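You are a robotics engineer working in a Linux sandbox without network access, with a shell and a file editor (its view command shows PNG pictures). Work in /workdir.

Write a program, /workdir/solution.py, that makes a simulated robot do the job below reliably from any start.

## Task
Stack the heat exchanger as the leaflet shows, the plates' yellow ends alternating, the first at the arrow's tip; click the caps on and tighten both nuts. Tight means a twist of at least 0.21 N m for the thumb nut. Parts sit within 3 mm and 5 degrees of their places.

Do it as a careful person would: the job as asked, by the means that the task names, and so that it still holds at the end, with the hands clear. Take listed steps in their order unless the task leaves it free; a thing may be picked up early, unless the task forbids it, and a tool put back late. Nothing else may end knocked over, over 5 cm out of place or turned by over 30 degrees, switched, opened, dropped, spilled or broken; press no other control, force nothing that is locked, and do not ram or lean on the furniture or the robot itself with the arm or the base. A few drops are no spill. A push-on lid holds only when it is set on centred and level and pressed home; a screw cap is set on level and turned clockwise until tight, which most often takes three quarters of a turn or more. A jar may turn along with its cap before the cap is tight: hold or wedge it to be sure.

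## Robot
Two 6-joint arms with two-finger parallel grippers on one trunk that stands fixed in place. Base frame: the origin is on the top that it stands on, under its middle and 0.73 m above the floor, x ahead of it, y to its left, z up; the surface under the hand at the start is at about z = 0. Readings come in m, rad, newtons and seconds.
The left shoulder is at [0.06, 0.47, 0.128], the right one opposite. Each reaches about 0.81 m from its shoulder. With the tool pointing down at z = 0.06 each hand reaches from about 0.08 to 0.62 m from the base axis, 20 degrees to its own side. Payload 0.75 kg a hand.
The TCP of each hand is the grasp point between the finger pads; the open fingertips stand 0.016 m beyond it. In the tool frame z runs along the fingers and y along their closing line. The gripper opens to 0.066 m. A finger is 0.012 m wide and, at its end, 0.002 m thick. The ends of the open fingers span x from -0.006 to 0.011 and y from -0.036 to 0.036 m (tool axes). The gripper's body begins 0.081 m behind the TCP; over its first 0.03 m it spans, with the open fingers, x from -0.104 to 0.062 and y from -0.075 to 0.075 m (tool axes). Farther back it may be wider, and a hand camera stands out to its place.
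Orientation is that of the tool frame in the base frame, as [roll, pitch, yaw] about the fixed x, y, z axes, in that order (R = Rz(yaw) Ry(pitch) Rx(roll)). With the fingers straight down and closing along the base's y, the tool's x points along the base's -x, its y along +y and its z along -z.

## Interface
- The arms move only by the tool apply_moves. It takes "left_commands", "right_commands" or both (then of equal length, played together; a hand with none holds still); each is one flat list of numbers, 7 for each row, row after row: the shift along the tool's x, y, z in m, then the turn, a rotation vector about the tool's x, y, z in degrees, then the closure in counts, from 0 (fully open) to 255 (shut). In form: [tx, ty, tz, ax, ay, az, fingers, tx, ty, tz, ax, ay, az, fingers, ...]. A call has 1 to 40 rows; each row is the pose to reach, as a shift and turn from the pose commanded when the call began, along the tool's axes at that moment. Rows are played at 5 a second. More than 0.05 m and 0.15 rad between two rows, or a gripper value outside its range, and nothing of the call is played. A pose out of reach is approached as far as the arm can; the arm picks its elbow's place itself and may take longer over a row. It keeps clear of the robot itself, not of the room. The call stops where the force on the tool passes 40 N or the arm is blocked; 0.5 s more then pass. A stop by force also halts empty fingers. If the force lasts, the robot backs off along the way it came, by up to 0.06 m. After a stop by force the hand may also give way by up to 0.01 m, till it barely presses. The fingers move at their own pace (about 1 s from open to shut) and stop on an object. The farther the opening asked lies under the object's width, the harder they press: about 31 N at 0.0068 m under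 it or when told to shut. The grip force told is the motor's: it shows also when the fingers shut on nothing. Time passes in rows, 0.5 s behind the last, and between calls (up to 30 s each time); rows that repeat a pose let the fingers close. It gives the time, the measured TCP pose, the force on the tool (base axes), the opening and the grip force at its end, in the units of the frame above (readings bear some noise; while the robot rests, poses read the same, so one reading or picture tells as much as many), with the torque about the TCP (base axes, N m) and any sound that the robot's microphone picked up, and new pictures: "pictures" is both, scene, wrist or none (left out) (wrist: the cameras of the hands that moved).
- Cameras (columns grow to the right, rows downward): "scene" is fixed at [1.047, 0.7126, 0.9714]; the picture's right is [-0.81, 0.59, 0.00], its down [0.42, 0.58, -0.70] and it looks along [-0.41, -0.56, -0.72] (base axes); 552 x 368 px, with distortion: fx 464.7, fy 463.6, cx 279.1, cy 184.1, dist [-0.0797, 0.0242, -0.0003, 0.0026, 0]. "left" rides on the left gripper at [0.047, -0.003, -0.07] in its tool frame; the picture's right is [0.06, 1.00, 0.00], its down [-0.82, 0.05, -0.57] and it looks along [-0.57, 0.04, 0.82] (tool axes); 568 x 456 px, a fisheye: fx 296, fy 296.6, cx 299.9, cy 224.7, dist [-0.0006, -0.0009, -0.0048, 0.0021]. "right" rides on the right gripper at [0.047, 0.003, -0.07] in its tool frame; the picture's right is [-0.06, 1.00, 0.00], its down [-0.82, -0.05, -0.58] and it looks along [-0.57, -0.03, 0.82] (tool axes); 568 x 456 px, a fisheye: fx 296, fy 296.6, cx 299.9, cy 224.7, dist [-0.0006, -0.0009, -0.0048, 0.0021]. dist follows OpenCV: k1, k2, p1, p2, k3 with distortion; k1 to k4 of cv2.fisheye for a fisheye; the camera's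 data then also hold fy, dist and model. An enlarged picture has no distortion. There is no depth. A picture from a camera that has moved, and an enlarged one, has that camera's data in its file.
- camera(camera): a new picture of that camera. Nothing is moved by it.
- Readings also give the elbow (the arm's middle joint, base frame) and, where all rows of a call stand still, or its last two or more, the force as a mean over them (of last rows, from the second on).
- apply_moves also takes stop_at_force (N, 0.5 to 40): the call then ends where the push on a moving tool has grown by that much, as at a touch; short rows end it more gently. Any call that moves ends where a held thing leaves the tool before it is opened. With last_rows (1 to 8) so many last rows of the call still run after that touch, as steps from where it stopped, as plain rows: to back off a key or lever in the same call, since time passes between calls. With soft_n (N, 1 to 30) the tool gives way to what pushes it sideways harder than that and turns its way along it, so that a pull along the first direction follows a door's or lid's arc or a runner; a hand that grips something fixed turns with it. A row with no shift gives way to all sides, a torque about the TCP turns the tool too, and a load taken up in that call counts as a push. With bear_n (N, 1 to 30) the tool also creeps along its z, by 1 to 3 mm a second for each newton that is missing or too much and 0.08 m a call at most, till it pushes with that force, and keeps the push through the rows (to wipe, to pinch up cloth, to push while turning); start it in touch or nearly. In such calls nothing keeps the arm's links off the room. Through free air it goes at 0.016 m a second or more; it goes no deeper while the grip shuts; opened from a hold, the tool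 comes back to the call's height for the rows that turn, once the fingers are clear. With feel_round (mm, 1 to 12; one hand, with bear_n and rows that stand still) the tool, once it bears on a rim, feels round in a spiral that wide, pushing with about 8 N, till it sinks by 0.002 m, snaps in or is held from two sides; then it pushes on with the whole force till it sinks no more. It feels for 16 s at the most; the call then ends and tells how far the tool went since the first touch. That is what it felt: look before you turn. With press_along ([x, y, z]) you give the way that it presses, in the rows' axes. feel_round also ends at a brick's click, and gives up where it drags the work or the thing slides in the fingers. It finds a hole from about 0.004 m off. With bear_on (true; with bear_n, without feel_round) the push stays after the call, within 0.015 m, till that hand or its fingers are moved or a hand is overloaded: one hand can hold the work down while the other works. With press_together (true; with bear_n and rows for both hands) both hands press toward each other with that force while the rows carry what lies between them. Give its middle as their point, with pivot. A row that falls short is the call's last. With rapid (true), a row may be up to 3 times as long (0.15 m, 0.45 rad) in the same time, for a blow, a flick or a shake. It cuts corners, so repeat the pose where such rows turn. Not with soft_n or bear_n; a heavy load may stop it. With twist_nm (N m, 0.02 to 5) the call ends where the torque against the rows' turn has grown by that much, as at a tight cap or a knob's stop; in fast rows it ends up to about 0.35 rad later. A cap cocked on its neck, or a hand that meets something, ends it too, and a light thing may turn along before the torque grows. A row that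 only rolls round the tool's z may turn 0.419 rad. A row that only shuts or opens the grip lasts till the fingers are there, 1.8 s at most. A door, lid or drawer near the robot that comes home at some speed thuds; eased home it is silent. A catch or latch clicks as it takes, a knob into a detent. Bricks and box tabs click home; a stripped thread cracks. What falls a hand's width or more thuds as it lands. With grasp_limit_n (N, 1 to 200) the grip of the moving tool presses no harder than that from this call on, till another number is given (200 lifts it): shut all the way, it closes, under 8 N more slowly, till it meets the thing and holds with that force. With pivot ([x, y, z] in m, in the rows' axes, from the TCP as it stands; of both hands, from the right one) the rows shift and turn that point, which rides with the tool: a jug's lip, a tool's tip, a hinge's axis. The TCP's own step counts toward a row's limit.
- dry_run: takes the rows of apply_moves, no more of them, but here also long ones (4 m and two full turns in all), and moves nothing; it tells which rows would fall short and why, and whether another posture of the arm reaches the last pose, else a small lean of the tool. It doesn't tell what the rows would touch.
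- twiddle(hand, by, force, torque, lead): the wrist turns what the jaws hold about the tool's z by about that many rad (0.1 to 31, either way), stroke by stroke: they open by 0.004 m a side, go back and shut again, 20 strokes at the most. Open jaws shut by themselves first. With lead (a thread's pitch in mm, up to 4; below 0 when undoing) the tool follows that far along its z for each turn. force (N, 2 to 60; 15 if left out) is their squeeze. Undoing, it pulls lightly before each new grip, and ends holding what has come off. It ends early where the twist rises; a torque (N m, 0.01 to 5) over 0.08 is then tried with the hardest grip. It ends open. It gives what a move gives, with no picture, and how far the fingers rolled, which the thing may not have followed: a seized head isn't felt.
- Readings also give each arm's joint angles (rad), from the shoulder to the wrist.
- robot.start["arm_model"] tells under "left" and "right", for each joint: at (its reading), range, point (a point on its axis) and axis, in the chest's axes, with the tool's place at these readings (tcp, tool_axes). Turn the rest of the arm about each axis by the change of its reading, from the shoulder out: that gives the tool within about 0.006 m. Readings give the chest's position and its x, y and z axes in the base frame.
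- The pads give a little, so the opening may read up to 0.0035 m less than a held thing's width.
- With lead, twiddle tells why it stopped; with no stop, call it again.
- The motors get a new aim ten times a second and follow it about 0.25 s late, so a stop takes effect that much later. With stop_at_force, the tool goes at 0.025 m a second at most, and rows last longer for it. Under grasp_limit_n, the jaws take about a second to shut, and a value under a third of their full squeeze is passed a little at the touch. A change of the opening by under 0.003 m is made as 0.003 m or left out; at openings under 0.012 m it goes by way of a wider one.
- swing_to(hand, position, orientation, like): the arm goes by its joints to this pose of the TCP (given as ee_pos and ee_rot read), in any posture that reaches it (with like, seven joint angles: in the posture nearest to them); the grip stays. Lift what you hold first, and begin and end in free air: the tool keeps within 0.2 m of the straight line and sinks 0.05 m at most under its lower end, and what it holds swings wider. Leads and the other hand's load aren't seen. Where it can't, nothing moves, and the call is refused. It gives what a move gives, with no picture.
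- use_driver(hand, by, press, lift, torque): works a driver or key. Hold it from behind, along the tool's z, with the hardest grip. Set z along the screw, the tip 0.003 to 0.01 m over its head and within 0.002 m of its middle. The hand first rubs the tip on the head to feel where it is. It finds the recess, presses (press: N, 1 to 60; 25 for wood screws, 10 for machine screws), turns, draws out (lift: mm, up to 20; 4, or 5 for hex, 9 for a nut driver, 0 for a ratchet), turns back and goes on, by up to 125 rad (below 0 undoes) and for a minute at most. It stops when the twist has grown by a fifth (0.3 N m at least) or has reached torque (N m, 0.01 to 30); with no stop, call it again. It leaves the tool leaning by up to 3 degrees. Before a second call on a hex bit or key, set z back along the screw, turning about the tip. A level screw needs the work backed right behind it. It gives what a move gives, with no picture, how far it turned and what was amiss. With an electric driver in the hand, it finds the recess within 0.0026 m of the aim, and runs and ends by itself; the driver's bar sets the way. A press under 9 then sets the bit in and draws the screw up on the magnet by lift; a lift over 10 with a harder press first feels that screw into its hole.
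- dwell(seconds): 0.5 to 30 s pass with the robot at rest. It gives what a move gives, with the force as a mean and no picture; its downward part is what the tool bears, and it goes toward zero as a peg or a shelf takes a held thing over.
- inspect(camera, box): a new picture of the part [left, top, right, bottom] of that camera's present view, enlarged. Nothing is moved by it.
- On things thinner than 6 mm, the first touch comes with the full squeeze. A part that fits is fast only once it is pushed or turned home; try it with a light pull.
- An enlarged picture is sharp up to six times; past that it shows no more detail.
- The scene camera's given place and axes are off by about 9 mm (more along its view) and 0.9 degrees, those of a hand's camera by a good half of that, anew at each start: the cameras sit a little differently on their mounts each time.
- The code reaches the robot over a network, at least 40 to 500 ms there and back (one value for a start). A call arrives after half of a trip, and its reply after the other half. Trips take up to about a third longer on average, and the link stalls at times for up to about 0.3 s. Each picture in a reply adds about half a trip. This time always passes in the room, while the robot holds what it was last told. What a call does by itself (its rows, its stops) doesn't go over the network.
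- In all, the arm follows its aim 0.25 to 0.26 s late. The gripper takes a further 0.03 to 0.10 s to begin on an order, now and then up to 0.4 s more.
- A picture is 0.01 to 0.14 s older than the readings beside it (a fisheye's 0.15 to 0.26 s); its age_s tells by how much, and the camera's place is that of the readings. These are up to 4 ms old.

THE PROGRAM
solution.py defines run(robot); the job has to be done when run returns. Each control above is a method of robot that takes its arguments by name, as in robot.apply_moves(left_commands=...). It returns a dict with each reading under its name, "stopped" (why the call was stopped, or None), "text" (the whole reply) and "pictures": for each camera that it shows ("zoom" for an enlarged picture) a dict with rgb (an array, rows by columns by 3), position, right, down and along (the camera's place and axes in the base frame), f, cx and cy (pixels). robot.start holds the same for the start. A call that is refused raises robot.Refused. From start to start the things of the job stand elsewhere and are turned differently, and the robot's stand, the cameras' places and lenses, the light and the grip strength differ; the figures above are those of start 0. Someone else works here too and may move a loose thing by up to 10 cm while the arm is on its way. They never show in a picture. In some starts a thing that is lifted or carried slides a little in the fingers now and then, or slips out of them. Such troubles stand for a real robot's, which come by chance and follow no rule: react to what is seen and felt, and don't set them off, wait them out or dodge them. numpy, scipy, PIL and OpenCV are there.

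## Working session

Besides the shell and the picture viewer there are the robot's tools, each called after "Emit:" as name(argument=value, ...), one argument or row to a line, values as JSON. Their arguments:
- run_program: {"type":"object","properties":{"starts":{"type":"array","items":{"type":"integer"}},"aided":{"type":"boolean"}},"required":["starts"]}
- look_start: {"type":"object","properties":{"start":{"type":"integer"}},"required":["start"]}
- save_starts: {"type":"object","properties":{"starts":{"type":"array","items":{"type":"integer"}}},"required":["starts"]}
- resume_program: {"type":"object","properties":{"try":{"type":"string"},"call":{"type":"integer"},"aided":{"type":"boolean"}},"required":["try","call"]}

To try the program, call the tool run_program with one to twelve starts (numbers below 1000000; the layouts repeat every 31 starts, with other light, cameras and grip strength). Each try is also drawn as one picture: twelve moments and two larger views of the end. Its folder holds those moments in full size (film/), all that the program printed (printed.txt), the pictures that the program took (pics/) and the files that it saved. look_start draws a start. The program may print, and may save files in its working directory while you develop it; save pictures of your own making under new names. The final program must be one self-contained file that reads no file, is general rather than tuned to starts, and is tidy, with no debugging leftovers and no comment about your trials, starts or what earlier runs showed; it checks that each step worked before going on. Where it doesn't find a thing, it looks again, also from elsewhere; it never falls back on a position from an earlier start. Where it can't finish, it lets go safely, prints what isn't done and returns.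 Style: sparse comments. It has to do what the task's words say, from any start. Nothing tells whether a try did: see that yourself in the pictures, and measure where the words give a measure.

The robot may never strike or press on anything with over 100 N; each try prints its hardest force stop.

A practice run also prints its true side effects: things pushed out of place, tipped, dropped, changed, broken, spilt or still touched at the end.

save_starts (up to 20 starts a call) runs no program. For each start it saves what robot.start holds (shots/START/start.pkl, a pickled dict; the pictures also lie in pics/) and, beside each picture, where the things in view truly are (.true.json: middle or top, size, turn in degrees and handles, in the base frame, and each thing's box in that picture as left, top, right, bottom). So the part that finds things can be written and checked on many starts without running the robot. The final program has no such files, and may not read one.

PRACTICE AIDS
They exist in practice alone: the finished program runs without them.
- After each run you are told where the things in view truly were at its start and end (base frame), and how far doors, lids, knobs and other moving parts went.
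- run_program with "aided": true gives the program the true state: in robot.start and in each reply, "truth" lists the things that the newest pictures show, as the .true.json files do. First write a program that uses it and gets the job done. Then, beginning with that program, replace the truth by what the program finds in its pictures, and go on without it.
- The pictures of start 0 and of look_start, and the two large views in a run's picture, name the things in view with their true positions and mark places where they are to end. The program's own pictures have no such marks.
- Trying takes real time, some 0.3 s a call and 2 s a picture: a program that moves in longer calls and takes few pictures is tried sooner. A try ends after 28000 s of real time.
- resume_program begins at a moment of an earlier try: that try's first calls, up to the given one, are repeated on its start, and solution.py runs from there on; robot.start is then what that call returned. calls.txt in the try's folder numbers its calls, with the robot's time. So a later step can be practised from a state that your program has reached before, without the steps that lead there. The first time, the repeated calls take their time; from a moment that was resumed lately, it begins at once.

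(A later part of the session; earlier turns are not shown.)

```bash
cd /workdir && cat src/p1_geometry.py src/p2_vision.py
```

```text
"""Assembles the plate heat exchanger: plates, cover, port caps, sleeves and thumb nuts.

The hand cameras find the parts and calibrate the arms. Poses are 4x4 matrices in the base
frame. A part's origin is the middle of its top; its x points to the yellow end or arrow tip.
"""
import contextlib
import itertools

import cv2
import numpy as np
from scipy.optimize import least_squares, linear_sum_assignment
from scipy.spatial import ConvexHull, cKDTree
from scipy.spatial.transform import Rotation

MM = 1e-3
DEG = np.pi / 180
X, Y, Z = np.eye(3)


# ---------------------------------------------------------------- geometry

def frame(rotation=np.eye(3), position=(0, 0, 0)):
    pose = np.eye(4)
    pose[:3, :3], pose[:3, 3] = rotation, position
    return pose


def shift(x=0.0, y=0.0, z=0.0):
    return frame(position=(x, y, z))


def turn(axis, angle):
    pose = np.eye(4)
    i, j = (axis + 1) % 3, (axis + 2) % 3
    pose[i, i] = pose[j, j] = np.cos(angle)
    pose[j, i] = np.sin(angle)
    pose[i, j] = -pose[j, i]
    return pose


def inverse(pose):
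    return frame(pose[:3, :3].T, -pose[:3, :3].T @ pose[:3, 3])


def carry(pose, points):
    return np.asarray(points) @ pose[:3, :3].T + pose[:3, 3]


def nudge(step):
    """Pose from a shift and a rotation vector."""
    return frame(cv2.Rodrigues(np.array(step[3:], float))[0], step[:3])


def difference(a, b):
    """Shift and rotation vector from pose a to pose b, in a's axes."""
    step = inverse(a) @ b
    return np.r_[step[:3, 3], Rotation.from_matrix(step[:3, :3]).as_rotvec()]


def wrap(angle):
    return (angle + np.pi) % (2 * np.pi) - np.pi


def yaw_of(pose):
    return np.arctan2(pose[1, 0], pose[0, 0])


def tilt_of(pose):
    return np.arccos(np.clip(pose[2, 2], -1, 1))


def level(position, yaw=0.0):
    return shift(*position) @ turn(2, yaw)


def raised(pose, height):
    return shift(z=height) @ pose


def apart(a, b):
    return np.linalg.norm(a[:2, 3] - b[:2, 3])


def groups(poses, radius):
    """Lists of the indices of poses that lie together."""
    left, found = list(range(len(poses))), []
    while left:
        near = max(([j for j in left if apart(poses[i], poses[j]) < radius] for i in left), key=len)
        found.append(near)
        left = [i for i in left if i not in near]
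    return found


def consensus(poses):
    """The level pose in the middle of several sightings."""
    yaws = np.array([yaw_of(pose) for pose in poses])
    yaw = yaws[np.abs(wrap(yaws[:, None] - yaws)).sum(1).argmin()]
    return level(np.median([pose[:3, 3] for pose in poses], axis=0), yaw)


def hand_pose(position, heading, lean=0.0, roll=0.0):
    """Fingers down, camera behind; lean tips the wrist toward the heading."""
    return level(position, heading) @ turn(1, lean) @ turn(0, roll) @ turn(1, np.pi)


class Solid:
    """Convex body given by its corners."""

    def __init__(self, corners):
        self.corners = np.array(corners, float)
        self.planes = np.unique(ConvexHull(self.corners).equations.round(7), axis=0)

    def cloud(self, pitch):
        """Points on its edges and diagonals, about a pitch apart."""
        points = np.vstack([self.corners] + [np.linspace(a, b, int(np.linalg.norm(b - a) / pitch) + 2)
                                             for a, b in itertools.combinations(self.corners, 2)])
        return points[np.unique((points / (0.7 * pitch)).round(), axis=0, return_index=True)[1]]

    def distance(self, points):
        return (points @ self.planes[:, :3].T + self.planes[:, 3]).max(-1)

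    def hides(self, eye, points, margin):
        start = self.planes[:, :3] @ eye + self.planes[:, 3] - margin
        rate = (points - eye) @ self.planes[:, :3].T
        with np.errstate(divide="ignore", invalid="ignore"):
            cross = -start / rate
        enter = np.where(rate < 0, cross, 0).max(-1)
        leave = np.where(rate >= 0, cross, 1).min(-1)
        return np.maximum(enter, 0) < np.minimum(leave, 1)


def block(xs, ys, zs):
    return Solid(np.array(list(itertools.product(xs, ys, zs))) * MM)


def drum(radius, low, high, centre=(0, 0, 0)):
    angles = np.arange(12) * np.pi / 6
    return Solid(np.add(centre, [(radius * np.cos(a), radius * np.sin(a), z) for a in angles for z in (low, high)]))


# The hand in tool axes. A finger's y counts from the inner face of its tip.
TIP_X, TIP_Z, TIP_HALF = 4 * MM, 16 * MM, 5 * MM
FINGER = Solid(np.array([(x, y, z) for xs, ys, z in (((-1, 9), (0, 2), 16), ((-13, 21), (2, 22), -30),
                                                     ((-25, 35), (3, 26), -52), ((-18, 26), (3, 26), -81))
                         for x in xs for y in ys]) * MM)
HAND_BODY = (block((-20, 26), (-75, 75), (-200, -81)), block((-106, 0), (-40, 40), (-150, -82)),
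             block((20, 69), (-14, 14), (-92, -66)))
OPEN_GAP = 66 * MM


def finger_frames(gap):
    return shift(y=-gap / 2) @ np.diag([1.0, -1, 1, 1]), shift(y=gap / 2)


def hand_clearance(tool, gap, points):
    """Least distance between the hand and a cloud of points."""
    local = carry(inverse(tool), points)
    local = local[np.abs(local).max(1) < 0.16]
    if not len(local):
        return 1.0
    folded = np.c_[local[:, 0], np.abs(local[:, 1]) - gap / 2, local[:, 2]]
    return min(solid.distance(cloud).min() for solid, cloud in
               [(FINGER, folded)] + [(body, local) for body in HAND_BODY])


def hand_cloud(gap):
    fingers = [carry(side, FINGER.cloud(15 * MM)) for side in finger_frames(gap)]
    return np.vstack(fingers + [body.cloud(25 * MM) for body in HAND_BODY])


def headroom(body, obstacles, berth):
    """How far one cloud of points lies above those of another that are within the berth sideways."""
    near = cKDTree(body[:, :2]).sparse_distance_matrix(cKDTree(obstacles[:, :2]), berth, output_type="ndarray")
    return (body[near["i"], 2] - obstacles[near["j"], 2]).min(initial=1.0)

# ---------------------------------------------------------------- the parts' shapes

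PLATES = 9
HOLES = np.array([[70 * MM, 0, 0], [-70 * MM, 0, 0]])
PORTS = np.array([[x * 37 * MM, y * 14 * MM, 0] for x in (1, -1) for y in (1, -1)])
ROD_HEIGHT, ROD_RADIUS = 89 * MM, 4 * MM
NOZZLE_HEIGHT = 14 * MM

# Colour weights that fall across an edge, from inside to outside. ANY takes every contrast.
DARK, BLUE, YELLOW = (-0.3, -0.5, -0.2), (-0.7, 0, 0.7), (0.4, 0.3, -0.7)
RED, BRASS, ANY = (0.8, -0.5, -0.3), (0.7, 0.2, -0.6), (0, 0, 0)
ROUGH, PLAIN, ENLARGED = range(3)


def marks(points, along, outward, colour, half):
    """Outline samples; half > 0 makes them the middle of a line of that half width."""
    columns = [np.broadcast_to(np.array(c, float), (len(points), 3)) for c in (points, along, outward, colour)]
    return np.hstack(columns + [np.full((len(points), 1), half)])


def stroke(a, b, colour, half=0.0, outward=None, pitch=2.5 * MM):
    a, b = np.array(a, float), np.array(b, float)
    length = np.linalg.norm(b - a)
    count = max(2, int(length / pitch))
    along = (b - a) / length
    points = a + (np.arange(count)[:, None] + 0.5) / count * (b - a)
    return marks(points, along, np.cross(along, Z) if outward is None else outward, colour, half)


def ring(centre, radius, colour, half=0.0, count=24):
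    angles = np.arange(count) * 2 * np.pi / count
    outward = np.c_[np.cos(angles), np.sin(angles), np.zeros(count)]
    return marks(centre + radius * outward, np.cross(Z, outward), outward, colour, half)


def facing(outline, eye):
    return ((eye - outline[:, :3]) * outline[:, 6:9]).sum(1) > 0


def flanks(centre, radius, low, high, eye, colour, pitch=1.5 * MM):
    """The two silhouette lines of an upright cylinder."""
    toward = (eye - centre)[:2]
    if np.linalg.norm(toward) < 1.6 * radius:
        return np.empty((0, 13))
    lines = []
    for side in (-1, 1):
        angle = np.arctan2(toward[1], toward[0]) + side * np.arccos(radius / np.linalg.norm(toward))
        outward = np.array([np.cos(angle), np.sin(angle), 0])
        foot = centre + radius * outward
        lines.append(stroke(foot + low * Z, foot + high * Z, colour, outward=outward, pitch=pitch))
    return np.vstack(lines)


def behind_posts(points, eye, centres, radius, height):
    """Which points are hidden by upright cylinders that stand on z = 0."""
    sight = eye - points
    reach = np.clip((height - points[:, 2]) / np.maximum(sight[:, 2], 1e-6), 0, 1)
    hidden = np.zeros(len(points), bool)
    for centre in centres:
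        offset = (centre - points)[:, :2]
        share = np.clip((offset * sight[:, :2]).sum(1) / (sight[:, :2] ** 2).sum(1), 0, reach)
        hidden |= np.linalg.norm(offset - share[:, None] * sight[:, :2], axis=1) < radius
    return hidden


def slab_outline(length, width, height, eye, bevel=0.0):
    corners = np.array([(1, -1, 0), (1, 1, 0), (-1, 1, 0), (-1, -1, 0)]) * (length / 2, width / 2, 0)
    outline = np.vstack([stroke(corners[i - 1], corners[i], BLUE, pitch=3 * MM) for i in range(4)])
    outline[:, 2] = np.where(facing(outline, eye), bevel - height, -bevel)
    return outline


def plate_print():
    gasket, chevrons = [], []
    for s in (-1, 1):
        gasket += [stroke(np.array([s * 53.9, -22, 0]) * MM, np.array([s * 53.9, 22, 0]) * MM, DARK, 1.25 * MM),
                   stroke(np.array([-51, s * 24.7, 0]) * MM, np.array([51, s * 24.7, 0]) * MM, DARK, 1.25 * MM)]
        chevrons += [stroke(np.array([x - 1.9, s * 3, 0]) * MM, np.array([x - 11.4, s * 18, 0]) * MM, DARK, MM)
                     for x in np.arange(6) * 7.5 - 11.7]
    return np.vstack(gasket + [ring(port, 7.75 * MM, DARK, MM) for port in PORTS]), np.vstack(chevrons)


GASKET, CHEVRONS = plate_print()


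def plate_outline(eye, detail):
    return GASKET if detail == ROUGH else np.vstack([GASKET, CHEVRONS])


def base_outline(eye, detail):
    arrow = np.array([(40, 0, 0), (9.6, 16, 0), (9.6, 5.8, 0), (-40, 5.8, 0),
                      (-40, -5.8, 0), (9.6, -5.8, 0), (9.6, -16, 0)]) * MM
    rim = slab_outline(176 * MM, 64 * MM, 14 * MM, eye, 0.5 * MM)
    flat = np.vstack([stroke(arrow[i - 1], arrow[i], YELLOW, pitch=1.5 * MM) for i in range(7)]
                     + [rim if detail == ROUGH else rim[~facing(rim, eye)]])
    outline = [flat[~behind_posts(flat[:, :3], eye, HOLES, 5 * MM, ROD_HEIGHT)]]
    for hole in HOLES[:0 if detail == ROUGH else 2]:
        tip = ring(hole + ROD_HEIGHT * Z, 3 * MM, ANY)
        outline += [flanks(hole, ROD_RADIUS, 5 * MM, ROD_HEIGHT - 3 * MM, eye, ANY, 3 * MM), tip]
    return np.vstack(outline)


def cover_outline(eye, detail):
    flat = np.vstack([slab_outline(160 * MM, 54 * MM, 10 * MM, eye)] + [ring(hole, 4.75 * MM, DARK) for hole in HOLES])
    flat = flat[~behind_posts(flat[:, :3], eye, PORTS, 8.5 * MM, NOZZLE_HEIGHT)]
    rims = [ring(port + NOZZLE_HEIGHT * Z, 5 * MM, DARK) for port in PORTS]
    return np.vstack([flat] + rims)


def drum_outline(radius, height, bevel, colour, eye):
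    """Silhouette of an upright cylinder whose top is at z = 0."""
    top = ring(-bevel * Z, radius, colour, count=48)
    foot = ring(-height * Z, radius, colour, count=48)
    return np.vstack([top[~facing(top, eye)], foot[facing(foot, eye)],
                      flanks(np.zeros(3), radius, MM - height, -bevel - MM, eye, colour)])


def cap_outline(eye, detail):
    return drum_outline(11 * MM, 18 * MM, 1.3 * MM, RED, eye)


def sleeve_outline(eye, detail):
    if detail < ENLARGED:
        return drum_outline(9 * MM, 26 * MM, 0.3 * MM, DARK, eye)
    return np.vstack([drum_outline(9 * MM, 25.5 * MM, 0.5 * MM, ANY, eye), ring(np.zeros(3), 5.6 * MM, ANY, count=36)])


def nut_outline(eye, detail):
    return np.vstack([ring(np.zeros(3), 14.4 * MM, BRASS, count=48), ring(np.zeros(3), 4.4 * MM, DARK, count=24)])


def finger_outline(eye, detail):
    far, near = np.array([TIP_X - TIP_HALF, 0, TIP_Z]), np.array([TIP_X + TIP_HALF, 0, TIP_Z])
    back = near + 2 * MM * Y
    edges = np.vstack([stroke(far, near, DARK, outward=-Y, pitch=0.4 * MM),
                       stroke(far, far + np.array([-5, 0.9, -20]) * MM, DARK, outward=-Y, pitch=MM),
                       stroke(back, back + np.array([5, 8.4, -20]) * MM, DARK, outward=X, pitch=MM)])
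    pair = [edges.copy(), edges.copy()]
    for outline, side in zip(pair, finger_frames(OPEN_GAP)):
        outline[:, :3] = carry(side, outline[:, :3])
        outline[:, [4, 7]] *= side[1, 1]
    return np.vstack(pair)


def ramp(value, low, high):
    return np.clip((value - low) / (high - low), 0, 1)


def likeness(kind, rgb):
    """How well each pixel of a view from above suits the kind of part."""
    r, g, b = np.moveaxis(rgb.astype(np.float32) + 4, -1, 0)
    grey = (r + g + b) / 3
    if kind in ("plate", "sleeve"):
        width = 13 if kind == "plate" else 25
        darkness = 1 - grey / cv2.morphologyEx(grey, cv2.MORPH_CLOSE, np.ones((width, width), np.uint8))
        return ramp(darkness, 0.05, 0.5) if kind == "plate" else ramp(darkness, 0.2, 0.45) * ramp(r / b, 2.2, 1.6)
    if kind == "cap":
        return ramp(r / g, 1.3, 1.7) * ramp((g - b) / (r - b + 1e-3), 0.4, 0.25)
    if kind == "nut":
        return ramp(r / b, 1.8, 2.8) * ramp((g - b) / (r - b + 1e-3), 0.25, 0.4)
    return ramp(b / r, 1.1, 1.5)


class Kind:
    def __init__(self, name, outline, size, rest, depth, least_score, posts=()):
        self.name, self.outline, self.least_score = name, outline, least_score
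        self.length, self.width, self.height = np.array(size) * MM
        self.rest = rest * MM  # height of its top over the mat, as laid out
        self.depth = depth * MM  # how far under its top the fingertips go
        self.round = self.length == self.width
        self.holes = (np.zeros((1, 3)) if self.round else HOLES) - self.height * Z
        x, y = size[0] / 2, size[1] / 2
        self.solid = drum(x * MM, -self.height, 0) if self.round else block((-x, x), (-y, y), (-size[2], 0))
        self.cloud = np.vstack([self.solid.cloud(5 * MM)] + [post.cloud(4 * MM) for post in posts])

    def stencil(self, x, y):
        """Where the part's likeness is high, and where it is low."""
        if self.round:
            radius = np.hypot(x, y) - self.width / 2
            return radius < 0, (radius > 6 * MM) & (radius < 16 * MM)
        edge = np.maximum(np.abs(x) - self.length / 2, np.abs(y) - self.width / 2)
        if self.name != "plate":
            return edge < -3 * MM, (edge > 3 * MM) & (edge < 12 * MM)
        port = np.hypot(np.abs(x) - PORTS[0, 0], np.abs(y) - PORTS[0, 1])
        gasket = np.abs(np.maximum(np.abs(x) - 53.9 * MM, np.abs(y) - 24.7 * MM))
        return (port < 8 * MM) | (gasket < 1.2 * MM), (edge < 0) & (port > 11 * MM) & (gasket > 4 * MM) & (np.abs(x) > 28 * MM)


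RODS = [drum(ROD_RADIUS, 0, ROD_HEIGHT, hole) for hole in HOLES]
BASE = Kind("base", base_outline, (176, 64, 14), 14, 0, 0.6, RODS)
PLATE = Kind("plate", plate_outline, (160, 54, 4), 13, 11.5, 0.62)
COVER = Kind("cover", cover_outline, (160, 54, 10), 19, 16, 0.6, [drum(7.5 * MM, 0, NOZZLE_HEIGHT, port) for port in PORTS])
CAP = Kind("cap", cap_outline, (22, 22, 18), 18, 13, 0.7)
SLEEVE = Kind("sleeve", sleeve_outline, (18, 18, 26), 26, 15, 0.7)
NUT = Kind("nut", nut_outline, (29.5, 29.5, 14), 14, 12.5, 0.6)


# ---------------------------------------------------------------- vision

class Sighting:
    def __init__(self, pose, score, share):
        self.pose = pose
        self.score = score  # share of the visible outline that was matched
        self.share = share  # share of the outline that was visible


class Picture:
    """A hand camera's picture, plain or enlarged, with the tool and camera poses it was taken from."""

    def __init__(self, data, tool, mount, gap):
        self.data, self.tool, self.pose, self.gap = data, tool, tool @ mount, gap
        self.rgb = np.ascontiguousarray(data["rgb"])
        self.smooth = cv2.GaussianBlur(self.rgb.astype(np.float32), (0, 0), 0.7)
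        self.focal = np.array([data["f"], data.get("fy", data["f"])])
        self.centre = np.array([data["cx"], data["cy"]])
        self.fisheye = data.get("model") == "fisheye"
        self.screens = []  # solids in the way, each with its pose

    def project(self, local):
        if not self.fisheye:
            return local[..., :2] / np.maximum(local[..., 2:], 1e-4) * self.focal + self.centre
        radius = np.linalg.norm(local[..., :2], axis=-1, keepdims=True) + 1e-12
        angle = np.arctan2(radius, local[..., 2:])
        bent = angle * np.polyval([*self.data["dist"][::-1], 1], angle ** 2)
        return local[..., :2] * bent / radius * self.focal + self.centre

    def pixels(self, points):
        return self.project(carry(inverse(self.pose), points))

    def shows(self, points, border=4, fingers=True):
        pixels = self.pixels(points)
        seen = ((pixels > border) & (pixels < np.array(self.rgb.shape[1::-1]) - 1 - border)).all(-1)
        if self.fisheye:
            seen &= np.linalg.norm((pixels - self.centre) / self.focal, axis=-1) < 1.05
        for solid, pose in self.screens + [(FINGER, self.tool @ side) for side in finger_frames(self.gap) if fingers]:
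            seen &= ~solid.hides(carry(inverse(pose), self.pose[:3, 3]), carry(inverse(pose), points), 0.8 * MM)
        return seen

    def sample(self, pixels):
        pixels = pixels.astype(np.float32)
        return cv2.remap(self.smooth, pixels[..., 0], pixels[..., 1], cv2.INTER_CUBIC)

    def match(self, outline, pose, reach):
        """Looks for each mark along its normal. Gives where it is, the normal and whether it was found."""
        points = outline[:, :3]
        pixels, along, out = (self.pixels(carry(pose, points + 1e-4 * d)) for d in (0, outline[:, 3:6], outline[:, 6:9]))
        normal = (along - pixels)[:, ::-1] * (-1, 1)
        normal /= np.linalg.norm(normal, axis=1, keepdims=True) + 1e-12
        scale = ((out - pixels) * normal).sum(1) * 1e4
        normal *= np.where(scale < 0, -1, 1)[:, None]
        is_line = outline[:, 12] > 0
        half = np.where(is_line, np.maximum(np.abs(scale) * outline[:, 12], 0.9), 0)
        steps = np.linspace(-reach, reach, 2 * int(2 * reach) + 1)

        def fall(offset):
            spots = pixels[:, None] + (steps + offset[:, None])[..., None] * normal[:, None]
            change = self.sample(spots - 0.8 * normal[:, None]) - self.sample(spots + 0.8 * normal[:, None])
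            weighted = (change * outline[:, None, 9:12]).sum(-1)
            return np.where(outline[:, 9:12].any(1)[:, None], weighted, np.linalg.norm(change, axis=-1) / 2)

        response = fall(half)
        if is_line.any():
            rise = -fall(-half)
            both = np.minimum((response + rise) / 2, 3 * np.minimum(response, rise))
            response = np.where(is_line[:, None], both, response)
        best = np.clip((response * np.exp(-0.5 * (steps / reach) ** 2)).argmax(1), 1, len(steps) - 2)
        before, peak, after = (response[np.arange(len(best)), best + k] for k in (-1, 0, 1))
        fine = np.clip(0.5 * (before - after) / np.minimum(before - 2 * peak + after, -1e-6), -1, 1)
        offset = steps[best] + fine * (steps[1] - steps[0])
        return pixels + offset[:, None] * normal, normal, peak > 5

    def fit(self, shape, guess, spread, reach, fingers=True):
        """Moves the guess until the shape's outline lies on the picture's edges."""
        pose = guess
        per_metre = self.focal[0] / np.linalg.norm(guess[:3, 3] - self.pose[:3, 3])
        close = max(0.8, 0.25 * MM * per_metre)
        for share in (1, 0.8, 0.55, 0.35, 0.2, 0, 0):
            window = max(share * reach * per_metre, 2.2 * close)
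            detail = ROUGH if share > 0.5 and reach > 2.5 * MM else PLAIN if self.fisheye else ENLARGED
            whole = shape(carry(inverse(pose), self.pose[:3, 3]), detail)
            outline = whole[self.shows(carry(pose, whole[:, :3]), fingers=fingers)]
            if len(outline) < 16:
                return Sighting(guess, 0.0, 0.0)
            targets, normals, found = self.match(outline, pose, window)

            def misfit(candidate):
                return ((self.pixels(carry(candidate, outline[:, :3])) - targets) * normals).sum(1)

            slope = np.array([misfit(pose @ nudge(1e-5 * e)) - misfit(pose) for e in np.eye(6)]).T * 1e5
            error, drift, step = misfit(pose), difference(guess, pose), np.zeros(6)
            for _ in range(5):
                weight = found / (1 + ((error + slope @ step) / (0.25 * window)) ** 2) / (1.5 * close) ** 2
                step = -np.linalg.solve((slope.T * weight) @ slope + np.diag(spread ** -2.0),
                                        (slope.T * weight) @ error + drift / spread ** 2)
            pose = pose @ nudge(step)
        return Sighting(pose, np.mean(found & (np.abs(misfit(pose)) < close)), len(outline) / len(whole))

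    def candidates(self, kind, height, pixel=2 * MM, extent=0.26):
        """Rough poses of things that look like the kind, from a view from above at that height."""
        axis = np.arange(-extent, extent, pixel)
        middle = self.pose[:3, 3] + self.pose[:3, 2] * 0.1
        grid = np.stack(np.broadcast_arrays(middle[0] + axis, middle[1] + axis[:, None], height), -1)
        seen = self.shows(grid)
        if seen.sum() < 100:
            return []
        view = np.clip(self.sample(self.pixels(grid)), 0, 255)
        view[~seen] = np.median(view[seen], axis=0)
        fitness = cv2.GaussianBlur(likeness(kind.name, view) * seen, (0, 0), 0.8).astype(np.float32)
        count = int((kind.length / 2 + 18 * MM) / pixel)
        x, y = np.meshgrid(*[np.arange(-count, count + 1) * pixel] * 2)
        yaws = np.arange(0, 180, 180 if kind.round else 4) * DEG
        scores = []
        for yaw in yaws:
            high, low = kind.stencil(x * np.cos(yaw) + y * np.sin(yaw), y * np.cos(yaw) - x * np.sin(yaw))
            kernel = (high / high.sum() - low / low.sum()).astype(np.float32)
            scores.append(cv2.filter2D(fitness, -1, kernel, borderType=cv2.BORDER_CONSTANT))
        best, which = np.max(scores, axis=0), np.argmax(scores, axis=0)
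        poses = []
        while len(poses) < 7 and best.max() > (0.25 if kind is PLATE else 0.35):
            row, column = np.unravel_index(best.argmax(), best.shape)
            poses.append(level(grid[row, column], yaws[which[row, column]]))
            cv2.circle(best, (int(column), int(row)), int(0.8 * kind.width / pixel), 0, -1)
        return poses

    def best_fit(self, kind, starts, spread):
        """The best sighting of the part from these starting poses, or None."""
        best, least_score = None, kind.least_score if self.fisheye else 0.5
        for start, reach in [(starts[0], 2 * MM)] + [(start, 6 * MM) for start in starts]:
            sighting = self.fit(kind.outline, start, spread, reach)
            if sighting.score > 0.25:
                sighting = self.fit(kind.outline, sighting.pose, spread, 2 * MM)
            if sighting.share > 0.35 and sighting.score > (best.score + 0.02 if best else least_score):
                if kind is not PLATE or self.yellow_lead(sighting.pose) > -0.1:
                    best = sighting
            if best and best.score > 0.88:
                break
        return best

    def locate(self, kind, guess):
        """The part near the guess, or None."""
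        if kind.round:
            return self.best_fit(kind, [guess], np.r_[6 * MM, 6 * MM, 0.7 * MM, np.full(3, 0.5 * DEG)])
        starts = [guess] if kind is COVER else [guess, guess @ turn(2, np.pi)]
        return self.best_fit(kind, starts, np.r_[np.full(3, 15 * MM), np.full(3, 5 * DEG)])

    def yellow_lead(self, pose):
        """How much more yellow a plate's x end is than its other end; 0 if one is hidden."""
        spots = carry(pose, [[(end * x * MM, y * MM, 0) for x in (62, 68, 74) for y in (-20, -14, 14, 20)] for end in (1, -1)])
        seen = self.shows(spots)
        if not seen.any(1).all():
            return 0.0
        colours = self.sample(self.pixels(spots))
        yellowness = 1 - colours[..., 2] / (colours[..., :2].mean(-1) + 1)
        return np.median(yellowness[0, seen[0]]) - np.median(yellowness[1, seen[1]])

    def detect(self, kind, mat):
        height = mat + kind.rest - (kind.height / 2 if kind.round else 0)
        found = []
        for guess in self.candidates(kind, height):
            guess[2, 3] = mat + kind.rest
            sighting = self.locate(kind, guess)
            if sighting and sighting.share > 0.45 and all(apart(sighting.pose, other.pose) > 0.6 * kind.width for other in found):
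                found.append(sighting)
        return found
```

```bash
cd /workdir && cat src/p4_calib.py dev/load.py dev/e16.py; ls runs; ls runs/028_start100 | head -50
```

```text
# ---------------------------------------------------------------- calibration

def landmark_points(kind):
    corners = np.array([(x * kind.length / 3, y * kind.width / 2, 0) for x in (-1, 1) for y in (-1, 1)])
    return np.vstack([corners, HOLES + ROD_HEIGHT * Z]) if kind is BASE else corners


def fingertip_pixels(pictures):
    """Corners of the open fingertips: they are what stays dark in all of the hand's pictures."""
    first = pictures[0]
    brightest = np.percentile([p.rgb for p in pictures], 75, axis=0).astype(np.uint8)
    picture = Picture({**first.data, "rgb": brightest}, np.eye(4), first.arm.given_mount, OPEN_GAP)
    spread = np.r_[np.full(3, 6 * MM), np.full(3, 0.7 * DEG)]
    starts = [shift(x, y) for x, y in itertools.product((0, -6 * MM, 6 * MM), repeat=2)]
    best = max((picture.fit(finger_outline, start, spread, 5 * MM, fingers=False) for start in starts),
               key=lambda sighting: sighting.score)
    print(f"   fingers {np.round(difference(np.eye(4), best.pose) * 1e3, 1)} {best.score:.2f}")  # DBG
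    if best.score < 0.6:
        raise Trouble("the fingertips can't be made out")
    return picture.pixels(carry(best.pose, FINGERTIPS))


FINGERTIPS = np.array([(TIP_X + x * TIP_HALF, y * OPEN_GAP / 2, TIP_Z) for x in (-1, 1) for y in (-1, 1)])


def find_landmarks(views):
    """The parts seen more than once, and for each sighting the pixels of some of the part's points."""
    landmarks, sightings = [], []
    for kind in (BASE, PLATE, COVER):
        seen = [(picture, local) for picture, other, local in views if other is kind and tilt_of(picture.pose @ local) < 10 * DEG]
        poses, points = [picture.pose @ local for picture, local in seen], landmark_points(kind)
        for group in groups(poses, 35 * MM):
            if len(group) < 2:
                continue
            place = consensus([poses[i] for i in group])
            for (picture, local), half_turn in itertools.product([seen[i] for i in group], (0, 1) if kind is COVER else (0,)):
                local = local @ turn(2, half_turn * np.pi)
                if abs(wrap(yaw_of(picture.pose @ local) - yaw_of(place))) < 15 * DEG:
                    sightings.append((picture, len(landmarks), points, picture.project(carry(local, points))))
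            landmarks.append((kind, place))
    return landmarks, sightings


def calibrate(arms, views):
    """Fits the arms' unknowns so that each level part is seen at one place in all the views.

    A view is (picture, kind, the part's pose in the camera's frame). Gives the height of the mat.
    """
    landmarks, sightings = find_landmarks(views)
    pictures = list(dict.fromkeys(picture for picture, _, _ in views))
    own = {arm: [p for p in pictures if p.arm is arm] for arm in arms}
    tips = {arm: fingertip_pixels(own[arm]) for arm in arms}
    size = len(CALIBRATION_SPREAD)

    def misfit(x):
        values = dict(zip(arms, x[:len(arms) * size].reshape(-1, size)))
        mat, moves = x[len(arms) * size], x[len(arms) * size + 1:].reshape(-1, 4)
        places = [level((*(place[:2, 3] + move[:2]), mat + kind.rest + move[2]), yaw_of(place) + move[3])
                  for (kind, place), move in zip(landmarks, moves)]
        mounts = {arm: arm.mount(values[arm]) for arm in arms}
        eyes = {p: inverse(p.arm.true_tool(p.angles, values[p.arm]) @ mounts[p.arm]) for p in pictures}
        errors = [(p.project(carry(eyes[p] @ places[i], points)) - pixels).ravel() for p, i, points, pixels in sightings]
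        errors += [2 * (own[arm][0].project(carry(inverse(mounts[arm]), FINGERTIPS)) - tips[arm]).ravel() for arm in arms]
        errors += [0.5 * values[arm] / CALIBRATION_SPREAD for arm in arms]
        return np.concatenate(errors + [moves[:, 2] / (0.5 * MM)])

    guess = np.r_[np.concatenate([arm.calibration for arm in arms]), 0.01, np.zeros(4 * len(landmarks))]
    for loss in ("soft_l1", "cauchy"):
        result = least_squares(misfit, guess, x_scale=0.01, loss=loss, max_nfev=25)
        guess = result.x
    for arm, values in zip(arms, guess[:len(arms) * size].reshape(-1, size)):
        arm.calibration = values
        print(f"   calibration {arm.side} {np.round(values * 1e3, 1)}")  # DBG
    print(f"   {len(views)} views, {len(landmarks)} landmarks, misfit {np.median(np.abs(result.fun)):.2f} {np.percentile(np.abs(result.fun), 95):.2f} mat {guess[len(arms) * size]:.4f}")  # DBG
    if np.percentile(np.abs(result.fun), 85) > 1.5:
        raise Trouble("the arms can't be calibrated")
    return guess[len(arms) * size]


import sys,pickle,time,glob
import numpy as np
_src=''.join(open(f).read() for f in sorted(glob.glob('/workdir/src/p*.py')))
exec('\n'.join(l for l in _src.split('\n') if '# DBG2' not in l))
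np.set_printoptions(precision=2,suppress=True,linewidth=220)
def fake_arm(e):
    a=Arm.__new__(Arm);a.side=e['side'];a.sign=1 if a.side=='left' else -1;a.shoulder=e['shoulder'];a.given_mount=e['given'];a.calibration=np.zeros(len(CALIBRATION_SPREAD));return a
def load_pictures(path, calibrated=False):
    L=pickle.load(open(path,'rb'));arms={};P=[]
    for e in L:
        a=arms.setdefault(e['side'],None) or fake_arm(e);arms[e['side']]=a
        if calibrated: a.calibration=e['calibration']
        p=Picture(e['data'],a.true_tool(e['read']),a.mount(),e['gap']);p.arm,p.angles=a,e['read'];p.e=e;P.append(p)
    return arms,P
def repose(p):
    p.tool=p.arm.true_tool(p.angles);p.pose=p.tool@p.arm.mount()
def show(p):
    return '[%s y%.1f t%.1f]'%(' '.join('%.1f'%v for v in p[:3,3]*1e3),yaw_of(p)/DEG,tilt_of(p)/DEG)
def overlay(p,items,scale=2,dots=True):
    im=cv2.resize(p.rgb,None,fx=scale,fy=scale,interpolation=cv2.INTER_CUBIC)
    for shape,pose in items:
        o=shape(carry(inverse(pose),p.pose[:3,3]),PLAIN if p.fisheye else ENLARGED);w=carry(pose,o[:,:3]);seen=p.shows(w,fingers=shape is not finger_outline)
        for q,s in zip(p.pixels(w),seen):
            if np.isfinite(q).all() and np.abs(q).max()<5000: cv2.circle(im,(int(round((q[0]+.5)*scale-.5)),int(round((q[1]+.5)*scale-.5))),1 if scale>2 else 0,(0,255,0) if s else (255,0,255),-1)
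    return im
def save(im,name='/tmp/m.png'): cv2.imwrite(name,im[...,::-1])
def debug_reply(a): pass
def debug_picture(p): pass
def old_job(path):
    d=pickle.load(open(path,'rb'));job=Job.__new__(Job);job.robot=None;job.arms=[];K={k.name:k for k in (BASE,)+LOOSE_KINDS}
    for v in d['arms']:
        a=Arm.__new__(Arm);a.__dict__.update(v);job.arms.append(a)
    job.__dict__.update(d['rest']);mk=lambda t:Part(K[t[0]],t[1])
    job.base=mk(d['base']);job.loose=[mk(t) for t in d['loose']];job.fitted=[mk(t) for t in d['fitted']]
    return job

def offline_job(path):
    K={k.name:k for k in (BASE,)+LOOSE_KINDS}
    class U(pickle.Unpickler):
        def persistent_load(s,k): return None if k[0]=='robot' else K[k[1]] if k[0]=='kind' else globals()[k[1]]
    return U(open(path,'rb')).load()
def true_nut(job,arm):
    t=job.robot.camera(camera=arm.side)['truth']
    t=t if isinstance(t,list) else t.get('things',t)
    n=[x for x in t if 'nut' in str(x.get('name',x))]
    try:
        x=min(n,key=lambda x:abs(x['centre'][1]-arm.tool[1,3]));return 'yaw %s'%([v for k,v in x.items() if 'turn' in k or 'yaw' in k])
    except Exception as e: return str(n)[:100]
def grip_nut(job,arm,pose,depth,start=-STROKE/2):
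    def goal_for(pose):
        goal=level(pose[:3,3])@hold(depth,0,-TIP_X);return goal@turn(2,start-arm.angles_for(goal)[5])
    arm.roll(start-arm.solve(arm.command)[5],.41)
    arm.settle(goal_for(pose),.8*MM,rise=1.5*MM)
    pose=job.find_nut(pose)
    arm.settle(goal_for(pose),.6*MM,rise=1.5*MM)
    arm.set_gap(0);arm.relax()
    print('gripped',round(arm.gap*1e3,1),arm.reply[arm.side+'_grasp_force'],np.round((arm.tool[:3,3]-goal_for(pose)[:3,3])*1e3,1),true_nut(job,arm))
    return pose
def steps(job,arm,step,most,rest=1):
    p0=arm.tool;done=0
    while done<most:
        n=int(abs(step)/.3)+1;q=arm.angles[5]
        arm.send([(0,0,0,0,0,step*min(k+1,n)/n/DEG,255) for k in range(n+rest)]);arm.command=arm.command@turn(2,step);done+=abs(step)
        off=difference(p0,arm.tool)
        print('  step %.2f twist %.2f dq %.0f moved %.0f'%(step,arm.twist,1e3*(arm.solve(arm.command)[5]-arm.angles[5]),(arm.angles[5]-q)/DEG),'off',np.round((arm.tool[:3,3]-p0[:3,3])*1e3,1),'gap %.1f'%(arm.gap*1e3),np.round(arm.force),true_nut(job,arm))
        if apart(p0,arm.tool)>3.5*MM: break
    arm.relax();arm.set_gap(50*MM)
def run(robot):
    import traceback
    job=load_state(_Counter(robot),'/workdir/runs/028_start104/state_556_done.pkl');job.robot.n=620
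    try:
        arm=job.arm=job.arms[0]
        for a in job.arms: a.take(robot.start)
        arm.lose_command();arm.closure=255;arm.set_gap(50*MM);arm.move(raised(arm.tool,.03));arm.regain_command()
        pose=job.find_nut(raised(arm.aim_off@job.fitted[-1].pose,-5*MM))
        for k in range(4):
            print('== grip',k);pose=grip_nut(job,arm,pose,11*MM);steps(job,arm,.28,4.7,rest=0 if k%2==0 else 1)
        for depth,step,start in ((14,.12,-2.4),(11,.12,-.5),(14,.28,1)):
            print('== back');pose=grip_nut(job,arm,pose,depth*MM,1.5);steps(job,arm,-.75,1.4)
            print('== again',depth,step,start);pose=grip_nut(job,arm,pose,depth*MM,start);steps(job,arm,step,1.9,rest=0)
    except Exception: print(traceback.format_exc()); _b.print(traceback.format_exc()[-200:])
    debug_save()
002_start1
004_start0
005_start3
006_start0
007_start0
007_start5
008_start0
008_start5
008_start9
009_start17
010_start0
011_start0
011_start16
011_start21
011_start6
012_start0
013_start0
014_start0
015_start0
016_start3
017_start3
018_start0
018_start3
018_start5
018_start6
019_start3
019_start5
019_start6
020_start6
021_start6
022_start6
023_start6
024_start6
025_start6
026_start6
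027_start6
028_start100
028_start101
028_start102
028_start103
028_start104
028_start105
028_start106
028_start107
028_start108
028_start109
028_start110
028_start111
029_start104
calls.txt
film
film.png
log.pkl
out.txt
pics
printed.txt
solution.py
state_122_done.pkl
state_148_done.pkl
state_173_done.pkl
state_193_done.pkl
state_213_done.pkl
state_233_done.pkl
state_252_done.pkl
state_276_done.pkl
state_302_done.pkl
state_328_done.pkl
state_353_done.pkl
state_378_done.pkl
state_399_done.pkl
state_422_done.pkl
state_439_done.pkl
state_462_done.pkl
state_55_done.pkl
state_77_done.pkl
state_99_done.pkl
```

```bash
cd /workdir && for s in 101 102 104 106; do echo "=== $s"; awk '/^## state/{last=NR} {a[NR]=$0} END{for(i=1;i<=NR;i++) print a[i]}' runs/028_start$s/out.txt | grep -E "^   (turn|nut )|TROUBLE" | sed -E 's/ +/ /g; s/ force.*//; s/ gap [0-9.]+//' | awk '{ if ($1=="turn") printf "%s:%s/w%s ", $2,$4,$6; else print "\n"$0 }'; echo; done
```

```text
=== 101

TROUBLE call 225 t=503 pic 75 step 7 right at [416.4 -94.6 146.2 y-149.4 t168.0]: the right arm was stopped in row 33 (right hand): the held thing left the tool; the commanded pose is now the 

 nut [418.5 -37.3 117.9 y-89.4 t0.3] 0.9 over base 93.5
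0.12:0.05/w0.1 1.60:0.06/w1.1 1.60:0.00/w1.4 1.48:0.00/w1.3 1.60:0.03/w1.2 1.60:0.05/w1.5 1.60:0.05/w1.7 1.60:0.02/w1.1 1.60:0.03/w1.4 1.60:0.03/w0.8 1.60:0.02/w0.8 1.60:0.05/w1.4 1.60:0.07/w1.0 1.60:0.04/w0.4 1.60:0.05/w0.5 1.60:0.04/w0.4 1.60:0.04/w0.5 1.60:0.04/w0.6 1.60:0.03/w0.4 1.60:0.08/w0.0 1.60:0.05/w0.1 1.60:0.08/w0.2 1.60:0.15/w0.4 0.96:0.18/w0.1 0.71:0.16/w0.2 0.71:0.17/w0.0 0.71:0.22/w0.2 0.11:0.16/w1.0 
 nut [417.7 -36.7 111.0 y-89.4 t0.2] 0.62 over base 86.6

TROUBLE call 597 t=1177 pic 147 step 18 right at [417.3 -37.5 140.9 y95.1 t179.0]: the nut isn't tight

 nut [418.7 -37.7 110.4 y-89.4 t0.2] 0.76 over base 86.0
0.12:0.25/w0.1 0.12:0.42/w0.1 
 nut [418.8 -38.0 110.5 y-89.4 t0.2] 0.79 over base 86.1

 nut [416.1 101.5 117.8 y-89.5 t0.2] 0.93 over base 93.3
0.12:0.02/w0.1 1.60:0.04/w1.6 1.60:0.02/w2.1 1.48:0.02/w1.4 1.60:0.02/w1.0 1.60:0.03/w1.5 1.60:0.05/w1.1 1.60:0.07/w0.1 1.60:0.01/w0.2 1.60:0.04/w0.1 1.60:0.07/w0.1 1.60:0.08/w0.1 1.60:0.04/w0.2 1.60:0.04/w1.2 1.60:0.05/w1.3 1.60:0.03/w1.5 1.60:0.07/w0.2 1.60:0.06/w0.4 1.60:0.03/w0.1 1.60:0.03/w1.4 1.60:0.05/w1.9 1.60:0.04/w1.3 1.60:0.09/w0.3 1.60:0.12/w0.4 1.30:0.18/w0.3 0.30:0.15/w0.1 0.70:0.40/w0.6 
 nut [415.9 103.2 110.7 y-89.5 t0.3] 0.81 over base 86.3

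=== 102

TROUBLE call 258 t=526 pic 82 step 8 left at [424.9 184.9 135.3 y-172.8 t172.6]: the left arm was stopped in row 9 (left hand): the held thing left the tool; the commanded pose is now the mea

 nut [417.8 -41.2 108.8 y-89.4 t0.9] 0.94 over base 82.5
0.12:-0.01/w0.7 1.60:0.12/w4.8 1.34:0.05/w5.0 1.34:-0.01/w3.5 0.41:-0.05/w1.0 1.60:0.08/w4.3 1.60:-0.01/w4.1 1.60:-0.01/w2.8 1.60:0.04/w2.5 1.60:0.01/w2.6 1.60:0.03/w2.1 1.60:0.04/w0.3 1.60:0.02/w0.4 1.60:0.05/w0.4 1.60:0.06/w1.3 1.60:0.00/w1.5 1.60:0.05/w1.5 1.60:0.04/w0.5 1.60:0.04/w1.1 1.60:0.04/w1.0 1.60:0.02/w1.2 1.60:0.06/w1.6 1.60:0.07/w1.3 1.60:0.04/w1.7 1.60:0.05/w2.4 1.60:0.08/w1.8 1.60:0.12/w2.1 1.30:0.18/w1.8 0.69:0.21/w0.4 0.38:0.20/w0.4 0.38:0.16/w0.1 0.38:0.22/w0.2 0.08:0.25/w0.1 0.12:0.22/w0.1 0.12:0.17/w0.1 0.12:0.21/w0.1 0.34:0.26/w0.9 0.12:0.04/w2.5 
 nut [421.2 -37.4 112.2 y-89.4 t0.7] 0.71 over base 85.9

 nut [418.3 103.2 119.0 y-89.0 t0.3] 0.9 over base 92.8
0.12:0.04/w0.4 1.60:0.06/w1.0 1.60:0.02/w0.9 1.48:0.02/w0.9 1.60:0.04/w1.1 1.60:0.07/w0.9 1.60:0.03/w0.5 1.60:0.07/w0.9 1.60:0.05/w1.1 1.60:0.05/w0.6 1.60:0.03/w0.7 1.60:0.03/w0.7 1.60:0.02/w0.6 1.60:0.03/w1.3 1.60:0.00/w1.9 1.60:-0.00/w1.2 1.60:0.06/w1.2 1.60:0.03/w1.6 1.60:0.04/w1.0 1.60:0.05/w1.2 1.60:0.06/w2.1 1.60:0.05/w1.4 1.60:0.11/w0.4 1.43:0.15/w0.6 1.02:0.15/w0.2 0.75:0.21/w0.2 0.43:0.24/w0.2 0.14:0.29/w0.0 0.12:0.26/w0.0 0.12:0.28/w0.1 0.12:0.30/w1.4 
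 nut [417.9 103.9 113.0 y-89.0 t0.4] 0.78 over base 86.7

=== 104

 nut [418.8 -46.9 118.5 y-91.2 t0.3] 0.92 over base 91.8
0.12:0.01/w0.4 1.60:0.05/w0.3 1.60:0.02/w0.8 1.48:0.02/w1.1 1.60:0.06/w2.0 1.60:0.01/w2.4 1.60:0.08/w1.5 1.60:0.04/w0.8 1.60:0.05/w0.9 1.60:0.01/w0.6 1.60:0.03/w0.2 1.60:0.00/w0.1 1.60:0.01/w0.3 1.60:0.05/w0.5 1.60:0.06/w0.7 1.60:0.05/w0.8 1.60:0.03/w0.3 1.60:0.03/w0.2 1.60:0.05/w0.3 1.60:0.02/w0.5 1.60:0.02/w0.6 1.60:0.07/w0.5 1.60:0.08/w0.6 1.60:0.14/w0.5 1.10:0.16/w0.4 0.50:0.19/w0.2 0.60:0.19/w0.4 0.60:0.26/w2.3 
 nut [417.9 -48.0 111.8 y-91.2 t0.5] 0.74 over base 85.0

 nut [421.3 93.8 120.5 y-91.3 t0.2] 0.93 over base 93.7
0.12:0.03/w0.4 1.60:0.02/w0.7 1.60:0.04/w0.9 1.48:0.04/w0.5 1.60:0.06/w0.1 1.60:0.03/w0.2 1.60:0.06/w0.1 1.60:0.05/w0.1 1.60:0.02/w0.2 1.60:0.05/w0.5 1.60:0.08/w0.7 1.60:0.09/w1.0 1.59:0.07/w1.2 1.59:0.04/w0.6 1.59:0.05/w1.2 1.60:0.08/w0.5 1.60:0.06/w0.4 1.60:0.07/w0.4 1.60:-0.01/w0.5 1.60:0.05/w0.9 1.60:-0.02/w1.0 1.60:0.07/w0.6 1.60:0.05/w0.2 1.60:0.09/w0.3 1.60:0.11/w0.4 1.37:0.08/w5.8 
TROUBLE call 638 t=1177 pic 140 step 18 left at [423.5 107.0 124.8 y107.4 t178.4]: the left arm was stopped in row 6 (left hand): the held thing left the tool; the commanded pose is now the mea

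 nut [421.5 93.3 113.1 y-91.3 t0.1] 0.85 over base 86.3
0.12:0.13/w0.0 1.20:0.07/w6.9 
TROUBLE call 651 t=1202 pic 141 step 18 left at [426.2 108.9 124.6 y120.6 t177.8]: the left arm was stopped in row 5 (left hand): the held thing left the tool; the commanded pose is now the mea

 nut [421.9 92.5 112.9 y-91.3 t0.1] 0.85 over base 86.2
0.12:0.14/w0.0 1.13:0.13/w8.3 
TROUBLE call 663 t=1224 pic 142 step 18 left at [414.0 90.0 121.2 y-168.1 t179.0]: the nut slid out of the fingers

 nut [422.2 92.5 113.1 y-91.3 t0.0] 0.85 over base 86.3
0.12:0.12/w0.2 
TROUBLE call 673 t=1242 pic 143 step 18 left at [412.0 88.9 117.9 y-176.2 t178.5]: the left arm was stopped in row 6 (left hand): the held thing left the tool; the commanded pose is now the mea

 nut [422.2 92.5 113.0 y-91.3 t0.1] 0.83 over base 86.2
0.12:0.12/w0.0 
TROUBLE call 685 t=1262 pic 144 step 18 left at [415.3 91.2 124.2 y-179.1 t179.4]: the left arm was stopped in row 6 (left hand): the held thing left the tool; the commanded pose is now the mea

 nut [422.2 92.5 113.2 y-91.3 t0.1] 0.86 over base 86.5
0.12:0.15/w0.1 0.96:0.26/w4.5 
 nut [421.5 93.1 113.1 y-91.3 t0.2] 0.76 over base 86.3

=== 106

 nut [418.1 -39.5 118.7 y-90.1 t0.2] 0.93 over base 93.4
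0.12:-0.00/w0.5 1.60:0.02/w2.5 1.60:0.00/w3.1 1.48:0.02/w1.9 1.60:0.02/w0.4 1.60:0.05/w0.9 1.60:0.03/w0.8 1.60:0.04/w0.8 1.60:0.05/w0.9 1.60:0.05/w0.7 1.60:0.01/w0.3 1.60:0.06/w0.1 1.60:0.02/w0.1 1.60:0.03/w0.2 1.60:0.03/w0.3 1.60:0.03/w0.2 1.60:0.06/w0.2 1.60:0.05/w0.2 1.60:0.06/w0.3 1.60:-0.00/w0.1 1.60:0.05/w0.1 1.60:0.06/w0.2 1.60:0.12/w0.1 1.25:0.16/w0.1 0.87:0.21/w0.4 0.39:0.26/w0.1 0.12:0.23/w0.1 0.12:0.21/w0.0 0.12:0.27/w0.0 0.12:0.27/w0.0 0.12:0.24/w0.0 0.09:0.29/w0.0 0.12:0.28/w0.3 0.12:0.29/w0.2 0.12:0.28/w0.2 0.12:0.26/w0.5 0.12:0.32/w0.2 0.12:0.31/w0.2 0.12:0.38/w1.2 
 nut [417.8 -40.8 111.7 y-90.1 t0.1] 0.74 over base 86.4

 nut [417.0 100.3 118.2 y-89.8 t0.5] 0.92 over base 93.0
0.12:0.06/w0.0 1.60:0.05/w0.4 1.60:0.03/w0.2 1.48:0.04/w0.4 1.60:0.01/w0.2 1.60:0.03/w0.4 1.60:0.04/w0.7 1.60:0.07/w0.2 1.60:0.01/w0.4 1.60:0.02/w0.2 1.60:0.02/w0.1 1.60:0.04/w0.2 1.60:0.03/w0.2 1.60:0.05/w0.1 1.60:0.07/w0.0 1.60:0.04/w0.0 1.60:0.02/w0.5 1.60:0.03/w0.6 1.60:0.02/w0.8 1.60:0.08/w0.4 1.60:0.03/w0.2 1.60:0.05/w0.5 1.60:0.08/w0.5 1.60:0.18/w0.9 0.70:0.20/w0.5 0.49:0.19/w0.2 0.41:0.22/w2.4 
 nut [417.3 101.1 110.7 y-89.8 t0.5] 0.78 over base 85.4

TROUBLE call 635 t=1330 pic 143 step 18 left at [420.7 101.3 143.2 y-5.2 t179.4]: the nut isn't tight

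 nut [416.2 100.8 110.6 y-89.8 t0.3] 0.85 over base 85.3
0.12:0.05/w0.6 
TROUBLE call 645 t=1358 pic 144 step 18 left at [410.7 99.5 118.8 y171.0 t179.3]: the left arm was stopped in row 7 (left hand): the held thing left the tool; the commanded pose is now the mea

 nut [417.1 100.8 110.9 y-89.8 t0.4] 0.86 over base 85.6
0.12:0.17/w0.1 0.81:-0.02/w7.8 
TROUBLE call 657 t=1381 pic 145 step 18 left at [403.3 94.8 117.9 y-173.9 t178.3]: the left arm was stopped in row 4 (left hand): the held thing left the tool; the commanded pose is now the mea

 nut [417.2 101.1 110.6 y-89.8 t0.4] 0.83 over base 85.3
0.12:0.20/w0.0 0.52:0.15/w4.0 0.52:0.16/w5.4 
TROUBLE call 668 t=1402 pic 146 step 18 left at [409.5 97.1 115.2 y-157.6 t178.9]: the nut slid out of the fingers

 nut [417.4 101.0 110.6 y-89.8 t0.4] 0.83 over base 85.3
0.12:0.12/w0.0 
TROUBLE call 678 t=1422 pic 147 step 18 left at [408.9 99.4 116.6 y-173.5 t178.8]: the left arm was stopped in row 6 (left hand): the held thing left the tool; the commanded pose is now the mea

 nut [417.5 100.8 111.1 y-89.8 t0.4] 0.85 over base 85.8
0.12:0.11/w0.5 
TROUBLE call 688 t=1442 pic 148 step 18 left at [408.7 98.2 122.1 y-178.2 t179.2]: the left arm was stopped in row 6 (left hand): the held thing left the tool; the commanded pose is now the mea
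```

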